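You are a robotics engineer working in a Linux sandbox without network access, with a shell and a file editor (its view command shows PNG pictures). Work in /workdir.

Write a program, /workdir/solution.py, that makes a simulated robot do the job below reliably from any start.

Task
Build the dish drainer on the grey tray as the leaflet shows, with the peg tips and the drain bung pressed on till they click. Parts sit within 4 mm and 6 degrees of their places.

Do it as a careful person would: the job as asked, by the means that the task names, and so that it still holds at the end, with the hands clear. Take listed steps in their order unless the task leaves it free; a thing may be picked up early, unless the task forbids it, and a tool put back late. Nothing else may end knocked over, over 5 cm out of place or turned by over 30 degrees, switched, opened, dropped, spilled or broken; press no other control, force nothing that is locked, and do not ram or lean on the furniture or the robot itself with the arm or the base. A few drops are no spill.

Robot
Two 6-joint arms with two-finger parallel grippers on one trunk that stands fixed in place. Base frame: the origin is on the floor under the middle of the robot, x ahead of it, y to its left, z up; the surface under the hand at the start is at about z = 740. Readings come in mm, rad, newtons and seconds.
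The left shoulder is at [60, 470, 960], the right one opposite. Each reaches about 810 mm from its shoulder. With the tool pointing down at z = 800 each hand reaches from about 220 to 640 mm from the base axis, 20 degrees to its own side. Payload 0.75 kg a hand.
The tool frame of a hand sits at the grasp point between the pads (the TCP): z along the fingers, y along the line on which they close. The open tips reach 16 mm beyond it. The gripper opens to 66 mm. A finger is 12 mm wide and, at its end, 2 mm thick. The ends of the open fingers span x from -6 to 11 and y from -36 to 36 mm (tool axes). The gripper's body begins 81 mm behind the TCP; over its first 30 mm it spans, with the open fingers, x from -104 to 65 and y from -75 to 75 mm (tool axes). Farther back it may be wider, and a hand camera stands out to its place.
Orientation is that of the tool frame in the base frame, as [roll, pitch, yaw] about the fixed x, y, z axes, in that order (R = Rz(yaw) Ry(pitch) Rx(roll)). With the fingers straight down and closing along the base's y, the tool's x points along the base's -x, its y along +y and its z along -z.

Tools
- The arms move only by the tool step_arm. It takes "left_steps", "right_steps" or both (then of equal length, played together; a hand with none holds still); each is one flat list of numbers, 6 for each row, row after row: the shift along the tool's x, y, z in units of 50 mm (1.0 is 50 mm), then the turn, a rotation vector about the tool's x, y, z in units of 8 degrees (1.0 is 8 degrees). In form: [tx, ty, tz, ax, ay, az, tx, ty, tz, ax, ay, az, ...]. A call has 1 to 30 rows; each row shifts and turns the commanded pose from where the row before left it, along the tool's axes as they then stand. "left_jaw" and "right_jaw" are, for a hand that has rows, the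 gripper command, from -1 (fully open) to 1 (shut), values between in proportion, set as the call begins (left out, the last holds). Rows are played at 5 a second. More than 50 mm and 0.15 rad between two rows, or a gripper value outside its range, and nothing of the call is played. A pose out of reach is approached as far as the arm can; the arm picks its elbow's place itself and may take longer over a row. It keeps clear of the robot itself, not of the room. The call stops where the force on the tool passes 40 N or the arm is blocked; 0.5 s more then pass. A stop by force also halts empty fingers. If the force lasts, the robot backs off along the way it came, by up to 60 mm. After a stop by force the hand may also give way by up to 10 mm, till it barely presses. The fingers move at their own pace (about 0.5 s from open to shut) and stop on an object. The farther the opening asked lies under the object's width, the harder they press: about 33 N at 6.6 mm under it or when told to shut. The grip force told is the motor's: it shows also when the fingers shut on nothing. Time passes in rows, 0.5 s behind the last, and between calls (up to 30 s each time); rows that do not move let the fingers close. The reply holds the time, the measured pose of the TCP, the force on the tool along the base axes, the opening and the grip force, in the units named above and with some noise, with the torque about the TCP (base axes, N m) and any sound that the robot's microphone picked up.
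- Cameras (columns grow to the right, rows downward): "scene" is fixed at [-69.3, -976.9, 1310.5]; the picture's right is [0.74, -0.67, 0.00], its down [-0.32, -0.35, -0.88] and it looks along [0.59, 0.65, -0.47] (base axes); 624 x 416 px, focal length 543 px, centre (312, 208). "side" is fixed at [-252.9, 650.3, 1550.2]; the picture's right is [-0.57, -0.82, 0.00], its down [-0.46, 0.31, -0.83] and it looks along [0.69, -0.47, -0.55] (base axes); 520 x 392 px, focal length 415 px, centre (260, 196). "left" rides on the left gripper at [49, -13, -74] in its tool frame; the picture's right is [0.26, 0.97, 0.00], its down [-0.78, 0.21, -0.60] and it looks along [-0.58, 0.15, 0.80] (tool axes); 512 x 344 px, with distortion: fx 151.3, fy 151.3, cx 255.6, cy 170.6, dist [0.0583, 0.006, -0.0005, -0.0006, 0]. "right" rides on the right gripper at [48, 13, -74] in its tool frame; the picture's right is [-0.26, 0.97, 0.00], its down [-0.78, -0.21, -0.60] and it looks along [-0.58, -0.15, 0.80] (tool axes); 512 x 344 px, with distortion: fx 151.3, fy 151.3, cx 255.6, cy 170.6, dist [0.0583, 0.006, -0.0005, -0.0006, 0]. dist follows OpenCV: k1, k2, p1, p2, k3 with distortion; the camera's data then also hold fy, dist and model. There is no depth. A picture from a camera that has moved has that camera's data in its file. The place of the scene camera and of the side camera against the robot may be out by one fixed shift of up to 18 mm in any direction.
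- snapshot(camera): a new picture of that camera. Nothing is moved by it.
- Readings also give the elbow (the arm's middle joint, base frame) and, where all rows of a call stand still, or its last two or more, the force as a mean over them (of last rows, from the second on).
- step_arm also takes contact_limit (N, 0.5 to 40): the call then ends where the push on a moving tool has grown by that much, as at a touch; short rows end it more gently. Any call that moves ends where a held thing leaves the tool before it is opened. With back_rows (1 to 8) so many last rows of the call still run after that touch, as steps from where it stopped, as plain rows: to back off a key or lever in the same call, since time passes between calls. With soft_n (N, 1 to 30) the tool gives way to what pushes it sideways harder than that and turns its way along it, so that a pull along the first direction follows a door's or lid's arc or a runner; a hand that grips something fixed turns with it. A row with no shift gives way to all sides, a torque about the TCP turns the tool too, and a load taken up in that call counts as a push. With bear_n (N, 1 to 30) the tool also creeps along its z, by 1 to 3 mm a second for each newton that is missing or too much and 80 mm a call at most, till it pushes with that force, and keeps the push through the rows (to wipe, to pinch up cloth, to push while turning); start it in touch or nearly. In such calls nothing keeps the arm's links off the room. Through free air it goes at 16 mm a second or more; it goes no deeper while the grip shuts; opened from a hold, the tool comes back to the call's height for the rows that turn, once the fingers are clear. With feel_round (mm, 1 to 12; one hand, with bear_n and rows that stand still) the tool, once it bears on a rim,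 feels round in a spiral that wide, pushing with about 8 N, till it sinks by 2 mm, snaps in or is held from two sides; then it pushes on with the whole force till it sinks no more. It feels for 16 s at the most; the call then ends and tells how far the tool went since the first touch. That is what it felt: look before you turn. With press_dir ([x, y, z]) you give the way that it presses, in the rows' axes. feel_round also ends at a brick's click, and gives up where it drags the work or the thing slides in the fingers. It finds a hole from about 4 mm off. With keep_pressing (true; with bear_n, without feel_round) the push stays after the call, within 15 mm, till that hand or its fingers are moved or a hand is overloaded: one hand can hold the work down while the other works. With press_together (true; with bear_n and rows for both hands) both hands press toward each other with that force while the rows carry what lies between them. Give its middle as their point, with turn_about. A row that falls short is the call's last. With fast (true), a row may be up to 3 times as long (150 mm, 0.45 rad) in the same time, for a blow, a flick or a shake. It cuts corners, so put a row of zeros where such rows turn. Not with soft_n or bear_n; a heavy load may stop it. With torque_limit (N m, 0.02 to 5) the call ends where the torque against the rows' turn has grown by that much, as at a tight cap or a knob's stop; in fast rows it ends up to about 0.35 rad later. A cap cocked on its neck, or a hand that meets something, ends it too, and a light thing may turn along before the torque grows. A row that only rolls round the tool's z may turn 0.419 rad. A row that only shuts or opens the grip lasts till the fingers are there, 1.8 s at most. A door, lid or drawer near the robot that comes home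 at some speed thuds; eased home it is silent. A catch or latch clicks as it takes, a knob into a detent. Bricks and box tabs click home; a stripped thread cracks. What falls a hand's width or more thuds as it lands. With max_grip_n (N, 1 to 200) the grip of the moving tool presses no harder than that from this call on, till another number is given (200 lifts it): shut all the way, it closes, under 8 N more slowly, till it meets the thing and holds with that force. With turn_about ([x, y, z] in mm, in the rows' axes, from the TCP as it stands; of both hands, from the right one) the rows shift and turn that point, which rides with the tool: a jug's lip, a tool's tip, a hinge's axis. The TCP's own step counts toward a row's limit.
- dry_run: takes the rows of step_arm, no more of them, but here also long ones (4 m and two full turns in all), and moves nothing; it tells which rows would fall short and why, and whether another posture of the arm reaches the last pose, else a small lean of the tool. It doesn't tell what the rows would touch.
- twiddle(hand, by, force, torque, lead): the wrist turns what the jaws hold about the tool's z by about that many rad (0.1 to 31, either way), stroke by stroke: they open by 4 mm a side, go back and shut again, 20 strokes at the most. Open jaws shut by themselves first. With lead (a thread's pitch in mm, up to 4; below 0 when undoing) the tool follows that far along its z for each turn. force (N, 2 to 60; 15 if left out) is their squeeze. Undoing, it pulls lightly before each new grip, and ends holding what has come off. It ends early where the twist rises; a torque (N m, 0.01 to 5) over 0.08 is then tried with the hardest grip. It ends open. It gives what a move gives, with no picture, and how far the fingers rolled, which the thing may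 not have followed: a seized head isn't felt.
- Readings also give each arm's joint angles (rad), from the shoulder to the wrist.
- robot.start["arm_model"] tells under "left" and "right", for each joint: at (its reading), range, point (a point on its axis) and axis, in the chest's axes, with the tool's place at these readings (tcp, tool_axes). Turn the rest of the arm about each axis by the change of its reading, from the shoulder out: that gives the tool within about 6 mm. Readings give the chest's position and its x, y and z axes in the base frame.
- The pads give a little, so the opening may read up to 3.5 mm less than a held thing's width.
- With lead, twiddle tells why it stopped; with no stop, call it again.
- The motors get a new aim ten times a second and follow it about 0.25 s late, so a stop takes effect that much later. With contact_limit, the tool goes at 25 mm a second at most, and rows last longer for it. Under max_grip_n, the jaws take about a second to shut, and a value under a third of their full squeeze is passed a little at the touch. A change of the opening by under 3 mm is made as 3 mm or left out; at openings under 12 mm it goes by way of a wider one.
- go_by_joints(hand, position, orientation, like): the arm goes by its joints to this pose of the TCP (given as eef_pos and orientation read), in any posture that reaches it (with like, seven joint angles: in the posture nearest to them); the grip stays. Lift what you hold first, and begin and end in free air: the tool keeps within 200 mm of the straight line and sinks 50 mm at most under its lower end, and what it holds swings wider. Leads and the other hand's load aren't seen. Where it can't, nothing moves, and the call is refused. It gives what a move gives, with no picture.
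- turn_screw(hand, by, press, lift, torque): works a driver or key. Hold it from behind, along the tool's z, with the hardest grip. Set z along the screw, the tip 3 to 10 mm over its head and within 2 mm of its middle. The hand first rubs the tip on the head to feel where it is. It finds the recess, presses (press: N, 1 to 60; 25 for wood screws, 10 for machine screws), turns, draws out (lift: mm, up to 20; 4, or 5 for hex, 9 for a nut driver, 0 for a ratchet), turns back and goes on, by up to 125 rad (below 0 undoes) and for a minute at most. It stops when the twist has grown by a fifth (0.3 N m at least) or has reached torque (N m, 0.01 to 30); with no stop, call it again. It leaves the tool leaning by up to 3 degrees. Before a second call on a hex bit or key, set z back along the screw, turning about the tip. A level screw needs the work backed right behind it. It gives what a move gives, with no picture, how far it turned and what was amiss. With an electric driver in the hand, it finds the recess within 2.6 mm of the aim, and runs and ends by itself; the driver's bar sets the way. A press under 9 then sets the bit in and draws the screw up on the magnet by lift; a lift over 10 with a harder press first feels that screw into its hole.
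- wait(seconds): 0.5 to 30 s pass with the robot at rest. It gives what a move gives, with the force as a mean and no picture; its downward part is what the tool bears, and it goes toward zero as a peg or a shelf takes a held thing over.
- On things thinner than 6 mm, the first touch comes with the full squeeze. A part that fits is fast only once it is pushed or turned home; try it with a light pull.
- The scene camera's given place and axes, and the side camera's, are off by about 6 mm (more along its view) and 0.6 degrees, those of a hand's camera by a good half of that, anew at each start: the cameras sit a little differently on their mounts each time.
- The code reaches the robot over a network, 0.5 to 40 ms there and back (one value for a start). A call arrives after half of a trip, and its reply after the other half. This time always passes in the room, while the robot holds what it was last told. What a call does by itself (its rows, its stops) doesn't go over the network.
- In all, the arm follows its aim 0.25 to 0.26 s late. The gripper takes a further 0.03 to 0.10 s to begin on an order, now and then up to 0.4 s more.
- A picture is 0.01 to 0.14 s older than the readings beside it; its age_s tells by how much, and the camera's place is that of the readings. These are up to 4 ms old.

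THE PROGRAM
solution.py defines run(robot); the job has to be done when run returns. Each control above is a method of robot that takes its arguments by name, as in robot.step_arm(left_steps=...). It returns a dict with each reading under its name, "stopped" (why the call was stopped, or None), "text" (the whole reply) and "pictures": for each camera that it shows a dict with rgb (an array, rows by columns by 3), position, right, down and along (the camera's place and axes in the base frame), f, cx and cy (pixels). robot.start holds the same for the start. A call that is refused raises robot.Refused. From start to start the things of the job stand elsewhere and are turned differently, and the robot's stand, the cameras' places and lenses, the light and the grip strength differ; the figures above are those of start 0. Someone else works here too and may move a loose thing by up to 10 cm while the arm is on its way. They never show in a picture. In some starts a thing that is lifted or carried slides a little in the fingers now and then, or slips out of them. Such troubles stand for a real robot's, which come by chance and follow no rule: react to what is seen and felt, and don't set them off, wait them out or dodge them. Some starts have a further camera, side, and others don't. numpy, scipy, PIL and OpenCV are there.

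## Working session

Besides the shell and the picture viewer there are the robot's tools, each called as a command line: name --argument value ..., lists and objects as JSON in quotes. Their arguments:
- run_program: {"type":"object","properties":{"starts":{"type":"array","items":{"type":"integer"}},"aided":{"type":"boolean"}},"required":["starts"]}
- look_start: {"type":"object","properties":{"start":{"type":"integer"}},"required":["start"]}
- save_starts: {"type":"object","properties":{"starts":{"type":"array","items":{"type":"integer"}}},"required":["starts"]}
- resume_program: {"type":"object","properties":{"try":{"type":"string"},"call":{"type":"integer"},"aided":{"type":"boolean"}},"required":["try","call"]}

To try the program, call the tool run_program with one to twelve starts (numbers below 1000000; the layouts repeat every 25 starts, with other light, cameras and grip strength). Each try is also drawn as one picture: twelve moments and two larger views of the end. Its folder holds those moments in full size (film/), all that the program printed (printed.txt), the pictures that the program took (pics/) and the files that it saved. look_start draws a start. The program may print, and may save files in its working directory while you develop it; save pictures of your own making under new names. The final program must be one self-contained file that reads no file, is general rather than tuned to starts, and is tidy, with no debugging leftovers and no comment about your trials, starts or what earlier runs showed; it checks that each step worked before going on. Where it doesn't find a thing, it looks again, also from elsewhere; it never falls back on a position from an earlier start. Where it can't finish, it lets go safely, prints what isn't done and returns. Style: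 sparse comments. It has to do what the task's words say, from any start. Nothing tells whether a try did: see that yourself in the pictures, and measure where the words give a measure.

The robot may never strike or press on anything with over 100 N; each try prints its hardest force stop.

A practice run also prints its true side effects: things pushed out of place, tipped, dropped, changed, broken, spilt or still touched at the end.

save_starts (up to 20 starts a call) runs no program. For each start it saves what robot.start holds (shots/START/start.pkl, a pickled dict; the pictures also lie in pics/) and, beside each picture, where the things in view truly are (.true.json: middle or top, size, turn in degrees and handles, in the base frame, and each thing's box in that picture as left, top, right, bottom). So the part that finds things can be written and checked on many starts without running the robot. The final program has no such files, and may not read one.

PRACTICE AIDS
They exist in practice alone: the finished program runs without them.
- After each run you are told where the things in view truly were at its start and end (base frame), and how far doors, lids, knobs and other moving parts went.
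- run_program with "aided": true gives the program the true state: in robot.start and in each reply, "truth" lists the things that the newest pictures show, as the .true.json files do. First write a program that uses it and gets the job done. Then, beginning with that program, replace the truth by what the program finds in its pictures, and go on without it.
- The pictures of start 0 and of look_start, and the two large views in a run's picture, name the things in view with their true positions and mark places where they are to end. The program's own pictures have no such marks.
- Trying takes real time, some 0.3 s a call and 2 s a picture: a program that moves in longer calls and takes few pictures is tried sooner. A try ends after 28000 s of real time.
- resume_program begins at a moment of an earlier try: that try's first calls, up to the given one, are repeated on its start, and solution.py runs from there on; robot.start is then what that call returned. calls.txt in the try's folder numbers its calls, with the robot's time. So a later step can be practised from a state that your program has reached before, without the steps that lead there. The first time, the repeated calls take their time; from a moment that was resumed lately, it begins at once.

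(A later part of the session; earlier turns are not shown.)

```bash
cd /workdir; cat dev/src/c_vision.py dev/src/a_math.py
```

```text
SWELL = 0.3  # pixels by which blur and light can make a thing look stouter or slimmer
USUAL = {'mat': 0.78, 'holder': 0.72, 'tray': 0.66, 'hoop rail': 0.78, 'peg rail': 0.78, 'hoop': 0.54, 'peg': 0.58,
         'tip': 0.72, 'bung': 0.6, 'cup': 0.7, 'strainer': 0.6, 'finger+': 0.8, 'finger-': 0.8}


def outline(marks, eye, up):
    """Where the marks lie as seen from the eye, their outward directions, their tints and how plainly they face it."""
    points, along, radius = marks[:, :3], marks[:, 3:6], marks[:, 12]
    sight = eye[..., None, :] - points
    across = sight - along * dot(sight, along)[..., None]
    slants = np.array([dot(unit(sight), marks[:, k:k + 3]) for k in (6, 9)])
    first, second = slants > 0.04
    plain = np.where((slants > 0.04) & (slants < 0.15), 0.3, 1).prod(0)
    lean, across = np.minimum(radius / np.maximum(norm(across), 1e-6), 1)[..., None], unit(across)
    points = points + radius[:, None] * (across * lean + cross(along, across) * np.sqrt(1 - lean ** 2))
    along = np.where((first | (radius > 0))[..., None], along, -along)
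    tint = np.where(first & second, marks[:, 14], marks[:, 15]).astype(int)
    light = first * (up @ marks[:, 6:9].T) - second * (up @ marks[:, 9:12].T)
    tint = np.where(tint == LIT, BRIGHT * (light > 0.4) + DARK * (light < -0.4), tint)
    tint[(tint == PALE) & (np.abs(light) < 0.7)] = WARM
    return points, along, tint, plain * (first | second | ((radius > 0) & (lean[..., 0] < 0.85)))


def hidden(eye, points, things):
    """Which points have a solid between them and the eye."""
    far = norm(points - eye)
    rays = (points - eye) / far[:, None]
    result = np.zeros(len(points), bool)
    rods = [np.zeros((0, 8))]
    if not len(points):
        return result
    for thing in things:
        T, grow = thing.T, thing.margin
        for planes in thing.shape.hulls:
            normals = planes[:, :3] @ T[:3, :3].T
            height = normals @ (eye - T[:3, 3]) + planes[:, 3] - grow
            rate = normals @ rays.T + 1e-9
            meets = -height[:, None] / rate
            enter = np.where(rate < 0, meets, 0).max(0)
            result |= (enter < np.where(rate > 0, meets, 1e9).min(0)) & (enter < far - 0.5)
        own = thing.shape.rods
        if len(own):
            rods.append(np.hstack([carry(T, own[:, :3]), carry(T, own[:, 3:6]), own[:, 6:] * (1, 0) + grow]))
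    rods = np.vstack(rods)
    length, axis = norm(rods[:, 3:6] - rods[:, :3]), unit(rods[:, 3:6] - rods[:, :3])
    height = dot(eye - rods[:, :3], axis)
    aside = eye - rods[:, :3] - axis * height[:, None]
    rate, b = rays @ axis.T + 1e-9, rays @ aside.T
    a = 1 - rate * rate + 1e-9
    root = b * b - a * (dot(aside, aside) - rods[:, 6] ** 2)
    i, j = np.nonzero(root > 0)
    a, b, root = a[i, j], b[i, j], np.sqrt(root[i, j])
    ends = np.array([-rods[j, 7] - height[j], length[j] + rods[j, 7] - height[j]]) / rate[i, j]
    enter, leave = np.maximum((-b - root) / a, ends.min(0)), np.minimum((root - b) / a, ends.max(0))
    result[i[(enter < leave) & (leave > 0) & (enter < far[i] - 0.5)]] = True
    return result


def edge_strength(change, tint):
    """From 0 to 1: how much a relative change of colour, going outward, is like the expected edge."""
    size = np.sqrt(np.abs(2 * dot(change, change) - 5 * dot(change, TINTS[BRIGHT]) ** 2))
    agrees = np.clip(0.5 - dot(change, TINTS[tint]) / (0.25 * size + 0.004), 0.1, 1)
    return size ** 2 / (size ** 2 + 0.035 ** 2) * np.where(tint == ANY, np.float32(0.8), agrees)


@functools.lru_cache(4)
def smoothed(view):
    return cv2.GaussianBlur(view.rgb.astype(np.float32), (0, 0), 0.55)


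@functools.lru_cache(4)
def slopes(view, blur):
    soft = cv2.GaussianBlur(np.log(smoothed(view) + 40), (0, 0), blur)
    return [cv2.Sobel(soft, cv2.CV_32F, i, 1 - i, ksize=1, scale=0.2 + 0.25 * blur) for i in (1, 0)]


class View:
    """One picture; its camera is a frame of the map."""

    def __init__(self, picture, camera):
        self.camera, self.rgb = camera, picture['rgb']
        self.focal = np.array([picture['f'], picture.get('fy', picture['f'])])
        self.centre = np.array([picture['cx'], picture['cy']])
        self.lens = np.array(picture.get('dist', np.zeros(5)), float)
        self.clear = np.pad(np.ones(np.subtract(self.rgb.shape[:2], 6), np.uint8), 3)
        self.fingers, self.blockers = [], []

    def frozen(self, ground, explained):
        """The same picture, with the camera fixed to the ground and with the fingers and the explained pixels struck out."""
        result = copy.copy(self)
        result.camera, result.clear = Fixture(ground, self.camera.T), self.clear.copy()
        result.fingers = [placed(finger.kind, finger.T, finger.margin) for finger in self.fingers]
        result.clear[tuple(explained.round().astype(int).T[::-1])] = 0
        for finger in self.fingers:
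            for corners in finger.shape.corners:
                points = carry(inv(self.camera.T) @ finger.T, (corners[:, None] + corners).reshape(-1, 3) / 2)
                outline_pixels = cv2.convexHull(self.project(points[points[:, 2] > 5]).clip(-999, 999).astype(np.int32))
                cv2.fillConvexPoly(result.clear, outline_pixels, 0)
        result.clear = cv2.erode(result.clear, np.ones((7, 7), np.uint8))
        return result

    def project(self, points):
        """Pixels of points given in the camera's frame."""
        depth = np.maximum(points[..., 2], 1e-3)
        x, y = np.clip(points[..., 0] / depth, -4, 4), np.clip(points[..., 1] / depth, -4, 4)
        r = x * x + y * y
        k1, k2, p1, p2, _ = self.lens.tolist()
        gain = 1 + r * (k1 + r * k2) + 2 * p1 * y + 2 * p2 * x
        (fx, fy), (cx, cy) = self.focal.tolist(), self.centre.tolist()
        return np.stack([(x * gain + p2 * r) * fx + cx, (y * gain + p1 * r) * fy + cy], -1)

    def contains(self, pixels):
        found = cv2.remap(self.clear, np.array(pixels, np.float32, ndmin=3), None, cv2.INTER_NEAREST) if pixels.size else np.zeros(0)
        return found.reshape(pixels.shape[:-1]) > 0

    def trace(self, marks, relative):
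        """Marks of a thing at poses relative to the camera: points, pixels, outward normals, weights and tints."""
        eye = -dot(np.swapaxes(relative[..., :3, :3], -1, -2), relative[..., None, :3, 3])
        points, along, tint, facing = outline(marks, eye, self.camera.T[2, :3] @ relative[..., :3, :3])
        seen = carry(relative, points)
        pixels = self.project(seen)
        step = (self.project(carry(relative, points + along * 0.1)) - pixels) * 10
        weight = np.minimum(norm(step) * marks[:, 13] / 3, 1) * facing * (self.contains(pixels) & (seen[..., 2] > 8))
        return seen, pixels, unit(step)[..., ::-1] * [-1, 1], weight, tint

    def pushes(self, seen, pixels, normals):
        """How far outward the marks move in the picture for a shift along each of the camera's axes."""
        return np.stack([dot(self.project(seen + axis * 0.05) - pixels, normals) / 0.05 for axis in np.eye(3)], 1)

    def nearest_edges(self, pixels, normals, tint, spread):
        """For each mark: how far outward the likeliest edge lies, and its strength."""
        reach = np.ceil(2.5 * spread.max()) + 1
        steps = np.arange(-reach, reach + 0.1, 0.5)
        grid = pixels[:, None] + normals[:, None] * steps[:, None]
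        sideways = (normals[:, ::-1] * [-0.9, 0.9])[:, None]
        profile = sum(cv2.remap(smoothed(self), (grid + k * sideways).astype(np.float32), None, cv2.INTER_CUBIC,
                                borderMode=cv2.BORDER_REPLICATE) for k in (-1, 0, 1)) / 3
        change, steps = profile[:, 2:] - profile[:, :-2], steps[1:-1]
        size = norm(change)
        worth = edge_strength(change / (profile[:, 1:-1] + 40), tint[:, None])
        worth[:, 1:-1] *= (size[:, 1:-1] >= size[:, :-2]) & (size[:, 1:-1] > size[:, 2:])
        best = np.argmax((worth * np.exp(-0.5 * (steps / spread[:, None]) ** 2))[:, 1:-1], axis=1) + 1
        rows = np.arange(len(best))
        a, b, c = (size[rows, best + k] for k in (-1, 0, 1))
        return steps[best] + 0.25 * np.clip((a - c) / np.minimum(a - 2 * b + c, -1e-6), -1, 1), worth[rows, best]

    def response(self, pixels, normals, tint, blur):
        """Edge strength right at the pixels, in the picture blurred so far."""
        gx, gy = (cv2.remap(g, pixels.astype(np.float32), None, cv2.INTER_LINEAR) for g in slopes(self, blur))
        nx, ny = normals[..., :1].astype(np.float32), normals[..., 1:].astype(np.float32)
        across, along = gx * nx + gy * ny, gx * ny - gy * nx
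        return edge_strength(across, tint) / (1 + 4 * dot(along, along) / (dot(across, across) + 1e-9))

    def votes(self, kind, T, shifts, blur):
        """The summed edge strength of a thing at pose T, for each shift, and how much of it showed."""
        back, shape = inv(self.camera.T), SHAPES[kind]
        seen, pixels, normals, weight, tint = self.trace(shape.marks[::2], back @ T)
        shown = (weight > 0) & ~hidden(0 * EZ, seen, [placed(kind, back @ T, -0.3)])
        if not shown.any():
            return np.zeros(len(shifts)), 0
        centre = carry(T, shape.middle)
        moves = self.project(carry(back, centre + shifts)) - self.project(carry(back, centre))
        return self.response(pixels[shown] + moves[:, None], normals[shown], tint[shown], blur) @ weight[shown], weight[shown].sum()


class Fixture:
    """A pose that goes with a frame and has no errors of its own."""

    def __init__(self, parent, T):
        self.parent, self.local, self.twists = parent, inv(parent.T) @ T, parent.twists

    @property
    def T(self):
        return self.parent.T @ self.local


class Frame:
    """A pose in a parent frame, with six error states in the map: shifts and turns about a pivot."""
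    shape, margin = None, -0.3

    def __init__(self, chart, parent, local, sigma):
        self.chart, self.states = chart, chart.allot(6)
        self.attach(parent, local, sigma)

    def attach(self, parent, local, sigma, pivot=None):
        self.parent, self.local = parent, local
        self.pivot = np.zeros(3) if pivot is None else carry(inv(local), np.asarray(pivot, float))
        self.chart.reset(self.states, sigma)

    @property
    def T(self):
        return self.local if self.parent is None else self.parent.T @ self.local

    def twists(self):
        """The frame's twist in the world for each state of the map."""
        if self.parent is None:
            result, axes = np.zeros((6, len(self.chart.cov))), np.eye(3)
        else:
            result, axes = self.parent.twists(), self.parent.T[:3, :3].T
        result[:3, self.states[:3]] = axes.T
        result[:, self.states[3:]] = screw(axes, carry(self.T, self.pivot))
        return result

    def correct(self, change):
        move = spin(change[3:], carry(self.local, self.pivot))
        move[:3, 3] += change[:3]
        self.local = move @ self.local

    def loosen(self, sigma):
        self.chart.cov[self.states, self.states] += np.square(sigma)


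class Thing(Frame):
    def __init__(self, chart, kind, parent, local, sigma):
        super().__init__(chart, parent, local, sigma)
        self.kind, self.shape = kind, SHAPES[kind]
        self.match = self.shown = 0
        self.lost, self.level = False, 1
        chart.things.append(self)


class Chart:
    """The map: frames, their joint covariance, and how a picture corrects them."""

    def __init__(self):
        self.cov, self.owners, self.things = np.zeros((0, 0)), [], []
        self.random = np.random.default_rng(0)

    def allot(self, count):
        first = len(self.cov)
        self.cov = np.pad(self.cov, (0, count))
        return np.arange(first, first + count)

    def reset(self, states, sigma):
        self.cov[states, :] = self.cov[:, states] = 0
        self.cov[states, states] = np.square(sigma)

    def shift(self, change):
        for owner in self.owners + self.things:
            if change[owner.states].any():
                owner.correct(change[owner.states])

    def save(self):
        return self.cov.copy(), [(owner, dict(vars(owner))) for owner in self.owners + self.things]

    def restore(self, saved):
        self.cov = saved[0].copy()
        for owner, values in saved[1]:
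            vars(owner).update(values)

    def register(self, view, things, good=0.85, least=0.62, tries=3):
        """Fits things whose common place in the picture is unsure; keeps the best of some tries, if any will do."""
        before = best = self.save()
        for attempt in range(tries + 1):
            self.restore(before)
            self.fit(view, things, self.search(view, things, 700 * attempt) if attempt else None, (4, 3, 2, 1.5, 1.2, 1, 1))
            if quality(things) > least:
                best, least = self.save(), quality(things) + 0.02
            if least > good:
                break
        self.restore(best)
        return best is not before

    def relative_twists(self, view, thing):
        """How the thing moves in the camera's frame with each state."""
        back = inv(view.camera.T)
        adjoint = np.zeros((6, 6))
        adjoint[:3, :3] = adjoint[3:, 3:] = back[:3, :3]
        adjoint[:3, 3:] = cross(back[:3, 3], back[:3, :3].T).T
        return adjoint @ (thing.twists() - view.camera.twists())

    def visible(self, view, things):
        """For each thing, the marks that should show."""
        camera = view.camera.T
        traces = [view.trace(t.shape.marks, inv(camera) @ t.T) for t in things]
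        points = np.vstack([tr[0][tr[3] > 0] for tr in traces])
        owner = np.concatenate([np.full((tr[3] > 0).sum(), t.margin > 0) for t, tr in zip(things, traces)])
        covered = np.zeros(len(points), bool)
        solid = [t for t in self.things if t.margin < 0 and (t in things or not t.lost)]
        covered[~owner] = hidden(camera[:3, 3], carry(camera, points[~owner]), solid + view.fingers + view.blockers)
        covered[owner] = hidden(camera[:3, 3], carry(camera, points[owner]), solid)
        result, first = {}, 0
        for thing, tr in zip(things, traces):
            marks = thing.shape.marks[tr[3] > 0]
            result[thing], first = marks[~covered[first:first + len(marks)]], first + len(marks)
        return result

    def search(self, view, things, count=1200):
        """Moves the things together to where their edges agree best, as far as their uncertainty allows."""
        camera = inv(view.camera.T)
        traces = [view.trace(m, camera @ t.T) for t, m in self.visible(view, things).items()]
        seen, pixels, normals, weight, tint = (np.concatenate(x) for x in zip(*traces))
        if len(seen) < 12 or weight.sum() < 3:
            return
        pick = self.random.choice(len(seen), min(160, (weight > 0).sum()), replace=False, p=weight / weight.sum())
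        twists, middle = self.relative_twists(view, things[0]), seen[pick].mean(0)
        twists[:3] += cross(twists[3:].T, middle).T
        cov = twists @ self.cov @ twists.T + np.diag([1e-4] * 3 + [1e-9] * 3)
        root = np.linalg.cholesky(cov)

        def place(draws):
            moves = draws @ root.T
            return view.project(carry(np.float32(pose(moves[:, :3] + middle, moves[:, 3:])), np.float32(seen[pick] - middle)))

        draws = self.random.normal(size=(count, 6))
        spread = np.median(norm(place(draws[:30]) - pixels[pick]))
        for blur in (5, 3.5, 2.4, 1.6, 1.1, 0.8, 0.8):
            if blur > max(0.6 * spread, 1.1):
                continue
            at = place(draws)
            score = np.where(view.contains(at), view.response(at, normals[pick], tint[pick], blur), 0.25).mean(1)
            best = draws[np.argsort(0.004 * dot(draws, draws) - score)[:count // 40]]
            parents = best[self.random.integers(len(best), size=(2, count // 2))]
            draws = parents[0] + self.random.normal(size=(count // 2, 1)) * 0.25 * (parents[1] - parents[0])
            draws += self.random.normal(size=draws.shape) * self.random.uniform(0.2, 1.5, (len(draws), 1)) * min(blur / spread, 0.6)
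            draws[:len(best)] = best
        moved = self.cov @ twists.T @ np.linalg.solve(cov, root @ best[0])
        self.shift(moved)
        return moved

    def fit(self, view, things=None, moved=None, spreads=(2.5, 2, 1.5, 1.2, 1, 1), keep=True):
        """Corrects the map by the picture's edges. Each thing is told how much of it showed and matched."""
        things = self.things if things is None else things
        moved = np.zeros(len(self.cov)) if moved is None else moved
        for turn, spread in enumerate(spreads):
            if turn in (0, len(spreads) - 2):
                for thing in things:
                    thing.match = thing.shown = 0
                shown = {t: m for t, m in self.visible(view, things).items() if len(m) > 5}
                if not shown:
                    return
                twists = np.array([self.relative_twists(view, t) for t in shown])
                active = np.flatnonzero(twists.any(axis=(0, 1)))
                twists, size, cov = twists[..., active], len(active), self.cov[:, active]
            camera = inv(view.camera.T)
            traces = [view.trace(m, camera @ t.T) for t, m in shown.items()]
            seen, pixels, normals, weight, tint = (np.concatenate(x) for x in zip(*traces))
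            gap, strength = view.nearest_edges(pixels, normals, tint, np.full(len(pixels), spread))
            push = view.pushes(seen, pixels, normals)
            rows = np.hstack([push, cross(seen, push)])
            ends = np.cumsum([0] + [len(m) for m in shown.values()])
            change = np.zeros(len(moved))
            for _ in range(2):
                info, pull = np.zeros((size, size)), np.zeros(size)
                for thing, A, a, b in zip(shown, twists, ends, ends[1:]):
                    J, w = rows[a:b], weight[a:b]
                    miss = gap[a:b] - J @ (A @ change[active])
                    thing.shown, ways = w.sum(), w[:, None] * shown[thing][:, 3:6] ** 2
                    ways *= (ways.sum(0) + 3) ** -0.5
                    thing.match = (strength[a:b] * np.exp(-(miss / 0.9) ** 2)) @ ways.sum(1) / max(ways.sum(), 1e-6)
                    w = w * strength[a:b] / (1 + (miss / (0.7 * spread)) ** 2) ** 2 / 0.8 ** 2
                    weighted = (J - w @ J / (w.sum() + SWELL ** -2)).T * w
                    own = weighted @ J
                    slack = np.hstack([np.eye(6, 3) * 0.15, screw(np.eye(3), seen[a:b].mean(0)) * 0.001])
                    damp = inv(np.eye(6) + own @ slack @ slack.T)
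                    info += A.T @ (damp @ own) @ A
                    pull += A.T @ (damp @ weighted @ gap[a:b])
                shrink = np.eye(size) + info @ cov[active]
                change = cov @ np.linalg.solve(shrink, pull + info @ moved[active]) - moved
            self.shift(change)
            moved = moved + change
        if keep:
            drop = cov @ np.linalg.solve(shrink, info) @ cov.T
            self.cov = self.cov - (drop + drop.T) / 2


def moved_marks(marks, T):
    result = marks.copy()
    result[:, :3] = carry(T, marks[:, :3])
    result[:, 3:12] = (marks[:, 3:12].reshape(-1, 3, 3) @ T[:3, :3].T).reshape(-1, 9)
    return result


def quality(things):
    """How well the things matched, where 1 is usual."""
    return sum(t.match * t.shown / (USUAL[t.kind] * t.level) for t in things) / (sum(t.shown for t in things) + 3)
"""Builds the dish drainer: rails, hoops, pegs, tips, bung, cup and strainer, in the leaflet's order.

The hand cameras are matched against models of the parts. One filter keeps the poses of all things
and the errors of both arms, so every grasp and fit is aimed by what the last picture showed.
Lengths are in mm and angles in rad.
"""
import contextlib
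import copy
import functools
import itertools
from types import SimpleNamespace

import cv2
import numpy as np
from scipy.spatial import ConvexHull
from scipy.spatial.transform import Rotation

EX, EY, EZ = np.eye(3)
DEG = np.pi / 180
TABLE_Z, MAT_Z = 740.0, 750.0
inv = np.linalg.inv


def dot(a, b):
    return np.einsum('...i,...i->...', a, b)


def norm(v):
    return np.sqrt(dot(v, v))


def unit(v):
    return v / np.maximum(norm(v), 1e-9)[..., None]


def cross(a, b):
    return a[..., [1, 2, 0]] * b[..., [2, 0, 1]] - a[..., [2, 0, 1]] * b[..., [1, 2, 0]]


def pose(p=(0, 0, 0), turn=(0, 0, 0)):
    """Poses from positions and rotation vectors, single or stacked."""
    p, turn = np.asarray(p, float), np.array(turn, float)
    T = np.zeros(max(p.shape[:-1], turn.shape[:-1]) + (4, 4))
    T[..., :3, :3] = cv2.Rodrigues(turn)[0] if turn.ndim == 1 else Rotation.from_rotvec(turn).as_matrix()
    T[..., :3, 3] = p
    T[..., 3, 3] = 1
    return T


def from_axes(p, *axes):
    T = pose(p)
    u, _, v = np.linalg.svd(np.column_stack(axes))
    T[:3, :3] = u @ v
    return T


def spin(turn, about=(0, 0, 0)):
    T = pose(about, turn)
    T[..., :3, 3] -= T[..., :3, :3] @ about
    return T


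def rotvec(T):
    return Rotation.from_matrix(T[..., :3, :3]).as_rotvec()


def carry(T, points):
    return points @ np.swapaxes(T[..., :3, :3], -1, -2) + (T[..., None, :3, 3] if T.ndim > 2 else T[:3, 3])


def offset(a, b):
    """The shift and the turn that lead from pose a to pose b."""
    return b[:3, 3] - a[:3, 3], rotvec(b @ inv(a))


def blend(a, b, share):
    shift, turn = offset(a, b)
    return pose(shift * share) @ spin(turn * share, a[:3, 3]) @ a


def screw(axes, through):
    """Twists (velocity at the origin, then spin) of unit turns about the axes, as columns."""
    return np.vstack([cross(through, axes).T, axes.T])
```

```bash
cd /workdir; cat dev/src/b_shapes.py dev/src/d_links.py dev/src/e_find.py
```

```text
FULL = 2 * np.pi
ANY, BRIGHT, DARK, WARM, PALE, COOL, GREEN, RED, LIT = range(9)
TINTS = np.array([[0, 0, 0], [1, 1, 1], [-1, -1, -1], [3, 1, -4], [4, 2.5, -1.5], [-1, -2, 3], [-3, 3, 0], [3, -3, 0]], np.float32) / 3


class Shape:
    """The edges of a thing that show in a picture, and the solids that hide what lies behind it.

    A mark is a point on an edge: place, direction, the two faces' normals, radius (on a rod's outline),
    length, and how the inside differs in colour across a crease and across the outline (LIT: the upper face is brighter).
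    """

    def __init__(self, tint):
        self.tint, self.marks, self.rods = tint, np.zeros((0, 16)), np.zeros((0, 7))
        self.hulls, self.corners, self.probes = [], [], np.zeros((0, 4))

    @property
    def middle(self):
        return (self.probes[:, :3].min(0) + self.probes[:, :3].max(0)) / 2

    @property
    def size(self):
        return np.ptp(self.probes[:, :3], axis=0).max()

    def probe(self, a, b, radius, spacing):
        """Balls along a line, by which the thing's distance from others is taken."""
        points = np.linspace(a, b, int(norm(b - a) / spacing) + 2)
        self.probes = np.unique(np.vstack([self.probes, np.c_[points, np.full(len(points), radius)].round(2)]), axis=0)

    def mark(self, points, along, face, other, radius, length, crease, outline):
        columns = [np.broadcast_to(v, points.shape) for v in (points, along, face, other)]
        rest = np.tile([radius, length, crease, self.tint if outline is None else outline], (len(points), 1))
        self.marks = np.vstack([self.marks, np.hstack(columns + [rest])])

    def line(self, a, b, face, other, count, crease=ANY, outline=None):
        a, b = np.array(a, float), np.array(b, float)
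        along = unit(np.cross(face, other))
        share = (np.arange(count)[:, None] + 0.5) / count
        self.mark(a + (b - a) * share, along, face, other, 0, norm(b - a) / count, crease, outline)

    def ring(self, centre, radius, count, up=1, wall=1, crease=BRIGHT, outline=None, arc=(0, 2 * np.pi)):
        """A round edge of a face that looks up or down; its wall looks outward (1) or inward (-1)."""
        angle = arc[0] + (np.arange(count) + 0.5) / count * (arc[1] - arc[0])
        out = np.c_[np.cos(angle), np.sin(angle), np.zeros(count)]
        other = out if wall > 0 else EZ * up
        self.mark(centre + radius * out, np.cross(EZ * up, out * wall), EZ * up, other, 0,
                  radius * (arc[1] - arc[0]) / count, crease, outline)

    def rod(self, a, b, radius, count, outline=None):
        a, b = np.array(a, float), np.array(b, float)
        self.rods = np.vstack([self.rods, np.r_[a, b, radius]])
        if radius < 6.5 and norm(b - a) > 8:
            self.probe(a + unit(b - a) * radius, b - unit(b - a) * radius, radius, 5)
        else:
            for angle in np.linspace(0, FULL, int(radius / 2) + 5, endpoint=False):
                out = radius * np.array([np.cos(angle), np.sin(angle), 0])
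                self.probe(a + out, b + out, 0, 20)
        for side in (1, -1) if count else ():
            points = a + (b - a) * (np.arange(count)[:, None] + 0.5) / count
            self.mark(points, side * unit(b - a), 0, 0, radius, norm(b - a) / count, ANY, outline)

    def hull(self, corners, spacing=20):
        corners = np.array(corners, float)
        planes = np.unique(ConvexHull(corners).equations.round(4), axis=0)
        self.corners.append(corners)
        self.hulls.append(planes)
        touching = np.abs(corners @ planes[:, :3].T + planes[:, 3]) < 0.05
        for i, j in itertools.combinations(range(len(corners)), 2):
            if (touching[i] & touching[j]).sum() > 1:
                self.probe(corners[i], corners[j], 0, spacing)

    def box(self, low, high, counts):
        self.hull(list(itertools.product(*zip(low, high))))
        for (i, j, k), si, sj in itertools.product(((2, 1, 0), (2, 0, 1), (0, 1, 2)), (0, 1), (0, 1)):
            a = np.array(low, float)
            a[i], a[j] = (low, high)[si][i], (low, high)[sj][j]
            b = a.copy()
            b[k] = high[k]
            self.line(a, b, np.eye(3)[i] * (2 * si - 1), np.eye(3)[j] * (2 * sj - 1), counts[k], LIT)

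    def rounded(self, low, high, radius, z, counts, **style):
        (x0, y0), (x1, y1) = np.add(low, radius), np.subtract(high, radius)
        corners = np.array([(x1, y1, z), (x0, y1, z), (x0, y0, z), (x1, y0, z)], float)
        for i, out in enumerate((EY, -EX, -EY, EX)):
            self.ring(corners[i], radius, 4, arc=(i * np.pi / 2, (i + 1) * np.pi / 2), **style)
            self.line(corners[i] + out * radius, corners[(i + 1) % 4] + out * radius, EZ, out, counts[i % 2], **style)


class D:
    floor, rim_z, rim_x, rim_y, rim_r = 5, 15, 160, 110, 17.4
    pin_r, pin_top, pin_z, pin_h = 4.2, 3, 17, 22
    hx, hy0, hy1, hp, py, pp = -36, -76, 20, 104, 80, 118
    ring_x, ring_y, ring_r, ring_ri, ring_z = 118, -58, 32.2, 28.7, 18
    boss_x, boss_y, boss_r, boss_ri, boss_z = 122, 28, 8, 4, 13.3
    pinhole, hole, peghole = 4.63, 3.2, 6.2
    ho_x0, ho_x1, ho_y, ho_z = -147.4, 64.8, 104, 22
    mat_x0, mat_x1, mat_y0, mat_y1 = -250.3, 77.5, -749, 129.5
    hoop_w, hoop_z, hoop_c, hoop_r = 48, 88, 23.3, 3
    peg_r, peg_top = 6, 5.2
    tip_r, tip_z, tip_r1, tip_r2, tip_ri, peg_h = 10, 11.4, 10, 8, 6.3, 117.3
    cup_ri, str_t, str_r, knob_r, knob_z, knob_z2 = 25, 4, 3.9, 8.1, 78.7, 87.6
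    bung_r, bung_z, bung_r2, bung_h, bung_ri = 12, 11, 5.9, 21.2, 8.3
    fax, faz, fbx, fbz, ffx, ffy, fox, foy, fay = 4.7, 16.4, -4.7, 14.7, -29.4, 7.6, 16.8, 24.3, 2.3


def tray_shape():
    s = Shape(COOL)
    s.rounded((-D.rim_x, -D.rim_y), (D.rim_x, D.rim_y), D.rim_r, D.rim_z, (50, 34), crease=BRIGHT)
    s.hull(list(itertools.product((-156, 156), (-106, 106), (0, D.floor))))
    pins = [(D.hx + g * D.hp, y) for g in (-1, 1) for y in (D.hy0, D.hy1)] + [(g * D.pp, D.py) for g in (-1, 1)]
    for x, y in pins:
        s.rod((x, y, D.floor), (x, y, D.pin_z), D.pin_r, 5, ANY)
        s.ring((x, y, D.pin_h), D.pin_top, 10, outline=BRIGHT)
    s.ring((D.ring_x, D.ring_y, D.ring_z), D.ring_r, 60, outline=BRIGHT)
    s.ring((D.ring_x, D.ring_y, D.ring_z), D.ring_ri, 56, wall=-1)
    s.ring((D.boss_x, D.boss_y, D.boss_z), D.boss_r, 20, outline=BRIGHT)
    s.ring((D.boss_x, D.boss_y, D.boss_z), D.boss_ri, 12, wall=-1)
    s.probes = np.vstack([s.probes, s.marks[:, :4] * [1, 1, 1, 0]])
    return s


def rail_shape(tint, length, width, height, holes):
    s = Shape(tint)
    s.box((-length / 2, -width / 2, 0), (length / 2, width / 2, height), (50, 5, 4))
    for x, radius in holes:
        s.ring((x, 0, height), radius, 14, wall=-1)
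    return s


def bench_shape(mat, holder):
    """The green mat, the packing block on it, or both; from the middle of the hoops."""
    s = Shape(PALE)
    if mat:
        s.rounded((D.mat_x0, D.mat_y0), (D.mat_x1, D.mat_y1), 15, 0, (55, 145), crease=BRIGHT, outline=GREEN)
    if holder:
        s.box((D.ho_x0, -D.ho_y, 0), (D.ho_x1, D.ho_y, D.ho_z), (40, 40, 4))
    return s


def hoop_shape():
    s = Shape(ANY)
    bend = [(D.hoop_w - D.hoop_c * (1 - np.cos(a)), D.hoop_z - D.hoop_c * (1 - np.sin(a))) for a in np.linspace(0, np.pi / 2, 5)]
    half = [(D.hoop_w, 0)] + bend
    path = half + [(-x, z) for x, z in half[::-1]]
    for (x0, z0), (x1, z1) in zip(path, path[1:]):
        s.rod((x0, 0, z0), (x1, 0, z1), D.hoop_r, 24 if np.hypot(x1 - x0, z1 - z0) > 20 else 4)
    for x in (-D.hoop_w, D.hoop_w):
        s.ring((x, 0, 0), D.hoop_r, 8, up=-1, crease=ANY)
    return s


def stack_shape(tint, *steps):
    """A round thing from its steps: bottom, top, and the radius at each of the two."""
    s = Shape(tint)
    for z0, z1, r0, r1 in steps:
        count, inner = int(r0 * 1.2) + 16, ANY if z0 else None
        s.rod((0, 0, z0), (0, 0, z1), (r0 + r1) / 2, int((z1 - z0) / 3) + 1, inner)
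        s.ring((0, 0, z0), r0, count, up=-1, crease=LIT, outline=inner)
        s.ring((0, 0, z1), r1, count, crease=LIT, outline=inner)
    return s


def finger_shape(side):
    """From the pad's plane; it looks toward -y if side is 1."""
    s, flip = Shape(DARK), np.array([1, side, 1])
    tip, heel, back, knee = np.array([(D.fax, 0, D.faz), (D.fbx, 0, D.fbz), (D.ffx, D.ffy, -60), (D.fox, D.foy, -38)]) * flip
    thick = EY * side * D.fay
    s.hull([tip, heel, back, knee, tip + thick, heel + thick, flip * (18.7, 5.7, -40), flip * (-20, 25, -60)])
    s.hull([flip * (x, y, z) for x, z in ((18.7, -39), (25, -44), (27.5, -51), (25, -58), (19.5, -61), (-19, -60)) for y in (6, 24)])
    s.hull([flip * c for c in itertools.product((-20, 19.5), (7, 25), (-81, -60))])
    for a, b, out, count in ((tip + thick, blend_points(tip + thick, knee, 0.55), EY * side + EX, 16), (tip, heel, EZ, 4),
                             (heel, blend_points(heel, back, 0.85), -EX - EY * side, 20)):
        eye = np.array([48, -side * 20, -74]) - a
        along = unit(b - a) * np.sign(np.cross(b - a, eye) @ out)
        s.mark(a + (b - a) * (np.arange(count)[:, None] + 0.5) / count, along, unit(eye), unit(eye), 0, norm(b - a) / count, DARK, DARK)
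    return s


def blocks_shape(spacing, *blocks):
    s = Shape(ANY)
    for spans in blocks:
        s.hull(list(itertools.product(*spans)), spacing)
    return s


def room_shape():
    """The table, the mat and the leaflet, from the middle of the hoops."""
    s = blocks_shape(1e4, ((-330, 600), (-1200, 1200), (-60, TABLE_Z - MAT_Z)), ((D.mat_x0, D.mat_x1), (D.mat_y0, D.mat_y1), (-20, 0)))
    s.hull([(x, y, z) for x, z in ((115, -10), (400, -10), (255, 280), (400, 280)) for y in (-480, 50)], 1e4)
    return s


def blend_points(a, b, share):
    return a + (b - a) * share


def make_shapes():
    cup = stack_shape(COOL, (0, 72, 28, 28))
    cup.ring((0, 0, 72), D.cup_ri, 40, wall=-1)
    tip = stack_shape(RED, (0, D.tip_z, D.tip_r, D.tip_r), (D.tip_z, 16, D.tip_r1, D.tip_r2))
    tip.ring((0, 0, 0), D.tip_ri, 20, up=-1, wall=-1)
    bung = stack_shape(DARK, (0, D.bung_z, D.bung_r, D.bung_r), (D.bung_z, D.bung_h, D.bung_r2, D.bung_r2))
    bung.ring((0, 0, 0), D.bung_ri, 20, up=-1, wall=-1)
    return {
        'bench': bench_shape(True, True), 'mat': bench_shape(True, False), 'holder': bench_shape(False, True),
        'tray': tray_shape(), 'hoop': hoop_shape(), 'cup': cup, 'tip': tip, 'bung': bung,
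        'hoop rail': rail_shape(PALE, 230, 22, 22, [(x, D.hole) for x in range(-85, 86, 34)] + [(x, D.pinhole) for x in (-D.hp, D.hp)]),
        'peg rail': rail_shape(WARM, 260, 26, 24, [(x, D.peghole) for x in (-85, 0, 85)] + [(x, D.pinhole) for x in (-D.pp, D.pp)]),
        'peg': stack_shape(ANY, (0, D.peg_h, D.peg_r, D.peg_r)),
        'strainer': stack_shape(ANY, (0, D.str_t, 24, 24), (D.str_t, D.knob_z, D.str_r, D.str_r), (D.knob_z, D.knob_z2, D.knob_r, D.knob_r)),
        'finger+': finger_shape(1), 'finger-': finger_shape(-1), 'room': room_shape(),
        'stand': blocks_shape(1e4, ((-200, 195), (-660, 660), (600, 840))),
        'forearm': blocks_shape(40, ((-42, 42), (-45, 45), (-30, 300))),
        'palm': blocks_shape(25, ((-36, 27), (-78, 78), (-120, -79)), ((-110, -30), (-28, 28), (-160, -100)),
                             ((20, 68), (-32, 32), (-100, -65)), ((-42, 42), (-45, 45), (-245, -120)))}


SHAPES = make_shapes()


def squeezed(kind, share):
    """The shape of a soft round thing that is pressed along y to that share of its width."""
    shape = copy.deepcopy(SHAPES[kind])
    shape.marks[:, [1, 4, 12]] *= share
    shape.rods[:, 6] *= share
    return shape


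def placed(kind, T, margin=0):
    return SimpleNamespace(T=T, shape=SHAPES[kind], margin=margin)


def hand_parts(opening, T=np.eye(4), margin=0):
    return [placed(kind, T @ pose(EY * side * opening / 2), margin) for kind, side in (('palm', 0), ('finger+', 1), ('finger-', -1))]
JOINTS = [0, 1, 3, 4, 5, 6]


def about(axis, angle):
    """Stacked turns about the y axis (1) or the z axis (2)."""
    T = np.zeros(np.shape(angle) + (4, 4)) + np.eye(4)
    i, j = (axis + 1) % 3, (axis + 2) % 3
    T[..., i, i] = T[..., j, j] = np.cos(angle)
    T[..., j, i] = np.sin(angle)
    T[..., i, j] = -T[..., j, i]
    return T


def read_pose(reply, hand):
    return pose(reply[hand + '_eef_pos'], Rotation.from_euler('xyz', reply[hand + '_orientation']).as_rotvec())


class Links:
    """An arm's geometry. Its joints turn about z, y, y, z, y and z."""

    def __init__(self, start, hand):
        model = start['arm_model'][hand]
        at, axes, limits, points = (np.array(model[key])[JOINTS] for key in ('at', 'axis', 'range', 'point'))
        shoulder, elbow, wrist = points[[1, 2, 4]]
        self.signs = np.sign([axes[0, 2], 1, 1, axes[3] @ (wrist - elbow), 1, axes[5] @ (model['tcp'] - wrist)])
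        low, high = np.sort(limits * self.signs[:, None]).T
        self.low, self.high = np.maximum(low, [-9, -9, -9, -1.9, 0.2, -9]), np.minimum(high, [9, 9, 2.7, 1.9, 9, 9])
        self.shoulder = shoulder + np.round(start['chest position'], -1)
        self.upper = (elbow - shoulder) @ (about(2, at[0] * self.signs[0]) @ about(1, at[1]))[:3, :3] * [1, 0, 1]
        self.fore, self.palm = norm(wrist - elbow), norm(model['tcp'] - wrist)
        self.steps = pose([self.shoulder, 0 * EZ, self.upper, EZ * self.fore, 0 * EZ, 0 * EZ])

    def chain(self, q):
        """The frames of the six joints and of the tool."""
        frames = [np.eye(4)]
        for i, axis in enumerate((2, 1, 1, 2, 1, 2)):
            frames.append(frames[-1] @ self.steps[i] @ about(axis, q[..., i]))
        return np.stack(frames[1:] + [frames[-1] @ pose(EZ * self.palm)], -3)

    def tool(self, q):
        return self.chain(q)[..., 6, :, :]

    def twists(self, q):
        frames = self.chain(q)
        return screw(frames[range(6), :3, (2, 1, 1, 2, 1, 2)], frames[:6, :3, 3])

    def jacobian(self, q):
        """Speed of the TCP and spin of the tool for each joint."""
        result = self.twists(q)
        result[:3] += np.cross(result[3:].T, self.tool(q)[:3, 3]).T
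        return result

    def solve(self, T):
        """Joint angles for tool poses, with the elbow up; the elbow is straight where the arm falls short."""
        way = T[..., :3, 3] - T[..., :3, 2] * self.palm - self.shoulder
        length, kink = norm(self.upper), np.arctan2(self.upper[0], self.upper[2])
        bend = np.arccos(np.clip((dot(way, way) - length ** 2 - self.fore ** 2) / (2 * length * self.fore), -1, 1))
        waist = np.arctan2(way[..., 1], way[..., 0])
        lift = np.arctan2(norm(way[..., :2]), way[..., 2]) - kink
        lift = lift - np.arctan2(self.fore * np.sin(bend), length + self.fore * np.cos(bend))
        R = about(1, -lift - bend - kink) @ about(2, -waist) @ T
        return np.stack([waist, lift, bend + kink, np.arctan2(R[..., 1, 2], R[..., 0, 2]),
                         np.arccos(np.clip(R[..., 2, 2], -1, 1)), np.arctan2(R[..., 2, 1], -R[..., 2, 0])], -1)

    def refine(self, q, T):
        """Coarse joint readings, refined by the finer reading of the pose."""
        weight = np.array([10] * 3 + [1500] * 3)
        rows = np.vstack([self.jacobian(q) * weight[:, None], np.eye(6) * 400])
        return q + np.linalg.lstsq(rows, np.r_[np.r_[offset(self.tool(q), T)] * weight, np.zeros(6)], rcond=None)[0]

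    def angles(self, reply, hand):
        return self.refine(np.array(reply[hand + '_joint angles'])[JOINTS] * self.signs, read_pose(reply, hand))

    def weight_torques(self, q):
        """Roughly what the links' weight does at each joint, in N m."""
        frames = self.chain(q)
        points, axes = frames[:, :3, 3], frames[range(6), :3, (2, 1, 1, 2, 1, 2)]
        middles = np.array([points[1] + points[2], points[2] + points[4], 1.2 * points[4] + 0.8 * points[6]]) / 2
        borne = (np.arange(6)[:, None] < [2, 4, 6]) * [0.8, 1.0, 1.0] * 9.81e-3
        return (borne * np.cross(middles - points[:6, None], axes[:, None])[..., 2]).sum(1)
def lying(kind, turn):
    """The pose in which a thing, turned so, touches a surface at height 0."""
    T = pose(turn=turn)
    marks, probes = moved_marks(SHAPES[kind].marks, T), SHAPES[kind].probes
    lowest = min(marks[:, 2].min(), (carry(T, probes[:, :3])[:, 2] - probes[:, 3]).min())
    middle = (marks[:, :3].min(0) + marks[:, :3].max(0)) / 2
    return pose((-middle[0], -middle[1], -lowest)) @ T


RESTS = {kind: [(lying(kind, EX * tilt * DEG), span) for tilt, span in ways] for kind, ways in {
    'tray': [(0, FULL)], 'hoop rail': [(0, np.pi), (90, np.pi)], 'peg rail': [(0, np.pi), (90, np.pi)],
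    'hoop': [(90, FULL)], 'peg': [(90, np.pi)], 'tip': [(0, 0), (180, 0), (90, FULL)], 'bung': [(0, 0), (180, 0), (90, FULL)],
    'cup': [(0, 0), (90, FULL)], 'strainer': [(0, 0), (100.5, FULL)]}.items()}
RESTS.update(bench=[(pose(), 30 * DEG)], holder=[(lying('holder', 0 * EX), 90 * DEG)])
SNAPPING = ('tip', 'bung')
ROUND = SNAPPING + ('cup', 'strainer')
LEANS = {kind: [(pose(turn=EZ * yaw) @ lying(kind, EX * tilt * DEG), 0.04 * (tilt > 0) + 0.2 * (tilt > 120 and kind not in SNAPPING))
                for tilt in range(0, 181, 15) for yaw in np.linspace(0, FULL, int(23 * np.sin(tilt * DEG)) + 1, endpoint=False)]
         for kind in ROUND}
UNSEEN = 30
CHROMA = (np.eye(3) - 1 / 3) * np.sqrt(2) + 1 / (3 * np.sqrt(3))


def from_above(kind, rest, count):
    """Some of the edges that a thing at rest shows from above: points, outward bearings and tints."""
    marks, eye = SHAPES[kind].marks, np.array([1.0, 2, 1e4])
    points, along, tint, facing = outline(moved_marks(marks, rest), eye, EZ)
    shown = (facing > 0) & (np.abs(along[:, 2]) < 0.5) & ~hidden(eye, points, [placed(kind, rest, -0.3)])
    ways = (shown * np.sqrt(marks[:, 13]))[:, None] * along[:, :2] ** 2
    share = np.cumsum(ways @ ways.sum(0) ** -0.5)
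    pick = np.searchsorted(share, (np.arange(count) + 0.5) / count * share[-1])
    return points[pick], np.arctan2(-along[pick, 0], along[pick, 1]), np.where('rail' in kind, BRIGHT, tint[pick])


class Mosaic:
    """The edges of some frozen views, laid on level planes, in which things are sought."""

    def __init__(self, views, low, high, cell=2.5):
        self.views, self.cell, self.layers, self.guesses = views, cell, {}, {}
        self.grid = np.moveaxis(np.mgrid[low[0]:high[0]:cell, low[1]:high[1]:cell], 0, -1).astype(np.float32)

    def layer(self, z):
        """At each cell: the edges' mean doubled direction, their mean change of colour, and if it was seen."""
        if z not in self.layers:
            points = np.dstack([self.grid, np.full(self.grid.shape[:2], z, np.float32)])
            total, weights = np.zeros(points.shape[:2] + (14,), np.float32), np.zeros(points.shape[:2], np.float32)
            for view in self.views:
                seen = carry(inv(view.camera.T).astype(np.float32), points)
                pixels = view.project(seen).astype(np.float32)
                weight = cv2.remap(view.clear, pixels, None, cv2.INTER_NEAREST) * (seen[..., 2] > 20)
                if not weight.any():
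                    continue
                weight = weight / (dot(seen, seen) / (view.focal[0] * (view.camera.T[2, 3] - z)) + 1) ** 3
                flat = cv2.remap(np.log(smoothed(view) + 40) @ CHROMA.astype(np.float32), pixels, None, cv2.INTER_LINEAR)
                flat = cv2.GaussianBlur(flat, (0, 0), 0.6)
                gx, gy = (cv2.Sobel(flat, cv2.CV_32F, i, 1 - i, scale=1 / 8) for i in (0, 1))
                xx, yy = dot(gx, gx)[..., None], dot(gy, gy)[..., None]
                faint, bold = (1 / np.sqrt(xx + yy + floor ** 2) for floor in (0.03, 0.2))
                total += np.dstack([(xx - yy) * faint ** 2, 2 * dot(gx, gy)[..., None] * faint ** 2,
                                    gx * faint, gy * faint, gx * bold, gy * bold]) * weight[..., None]
                weights += weight
            self.layers[z] = np.moveaxis(total * 127 / (weights[..., None] + 1e-9), -1, 0).round().astype(np.int8, order='C'), weights > 0
        return self.layers[z]

    def response(self, z, bearing, tint):
        """From 0 to 255 at each cell: how much it is like an edge with that outward bearing and tint."""
        fields, seen = self.layer(z)

        def mixed(first, weights):
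            return sum(field * np.float32(weight / 127) for field, weight in zip(fields[first:], weights))

        strength = np.maximum(mixed(0, [np.cos(2 * bearing), np.sin(2 * bearing)]), 0)
        agrees = mixed(8 if tint == RED else 2, -np.outer([np.cos(bearing), np.sin(bearing)], unit(TINTS[tint] @ CHROMA)).ravel())
        strength = agrees if tint == RED else strength * (0.8 if tint == ANY else np.clip(0.55 + 1.5 * agrees, 0.1, 1))
        return np.where(seen, np.uint8(strength.clip(0, 1) * 255), np.uint8(UNSEEN))

    def seek(self, kind, rest, span, floor, count, allowed=1):
        """The likeliest poses of a thing that lies so on a surface at that height, with their scores."""
        points, bearings, tints = from_above(kind, rest, 120 if kind in ('tray', 'bench') else 56)
        radius = norm(points[:, :2]).max()
        pad, (rows, columns) = int(radius / self.cell) + 2, self.grid.shape[:2]
        heights = np.round((points[:, 2] + floor) / 4) * 4
        best, best_yaw, maps = np.zeros((rows, columns), np.float32), np.zeros((rows, columns), np.float32), {}
        for yaw in np.linspace(-span / 2, span / 2, int(span * radius / self.cell / 1.3) + 1, endpoint=False):
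            cells = np.round(carry(pose(turn=EZ * yaw), points)[:, :2] / self.cell).astype(int) + pad
            total = np.zeros((rows, columns), np.uint16)
            for (i, j), z, sector, tint in zip(cells, heights, np.round((bearings + yaw) / FULL * 24) % 24, tints):
                if (z, sector, tint) not in maps:
                    maps[z, sector, tint] = np.pad(self.response(z, sector * FULL / 24, tint), pad, constant_values=UNSEEN)
                total += maps[z, sector, tint][i:i + rows, j:j + columns]
            best_yaw[total > best] = yaw
            np.maximum(best, total, out=best)
        best *= allowed / np.float32(255 * len(points))
        found = []
        for _ in range(count):
            i, j = np.unravel_index(best.argmax(), best.shape)
            found.append((best[i, j], pose((*self.grid[i, j], floor), EZ * best_yaw[i, j]) @ rest))
            near = (self.grid - self.grid[i, j]) @ about(2, best_yaw[i, j])[:2, :2]
            best[(np.abs(near) < np.maximum(np.abs(points[:, :2]).max(0) * 0.6, 12)).all(-1)] = 0
        return found
```

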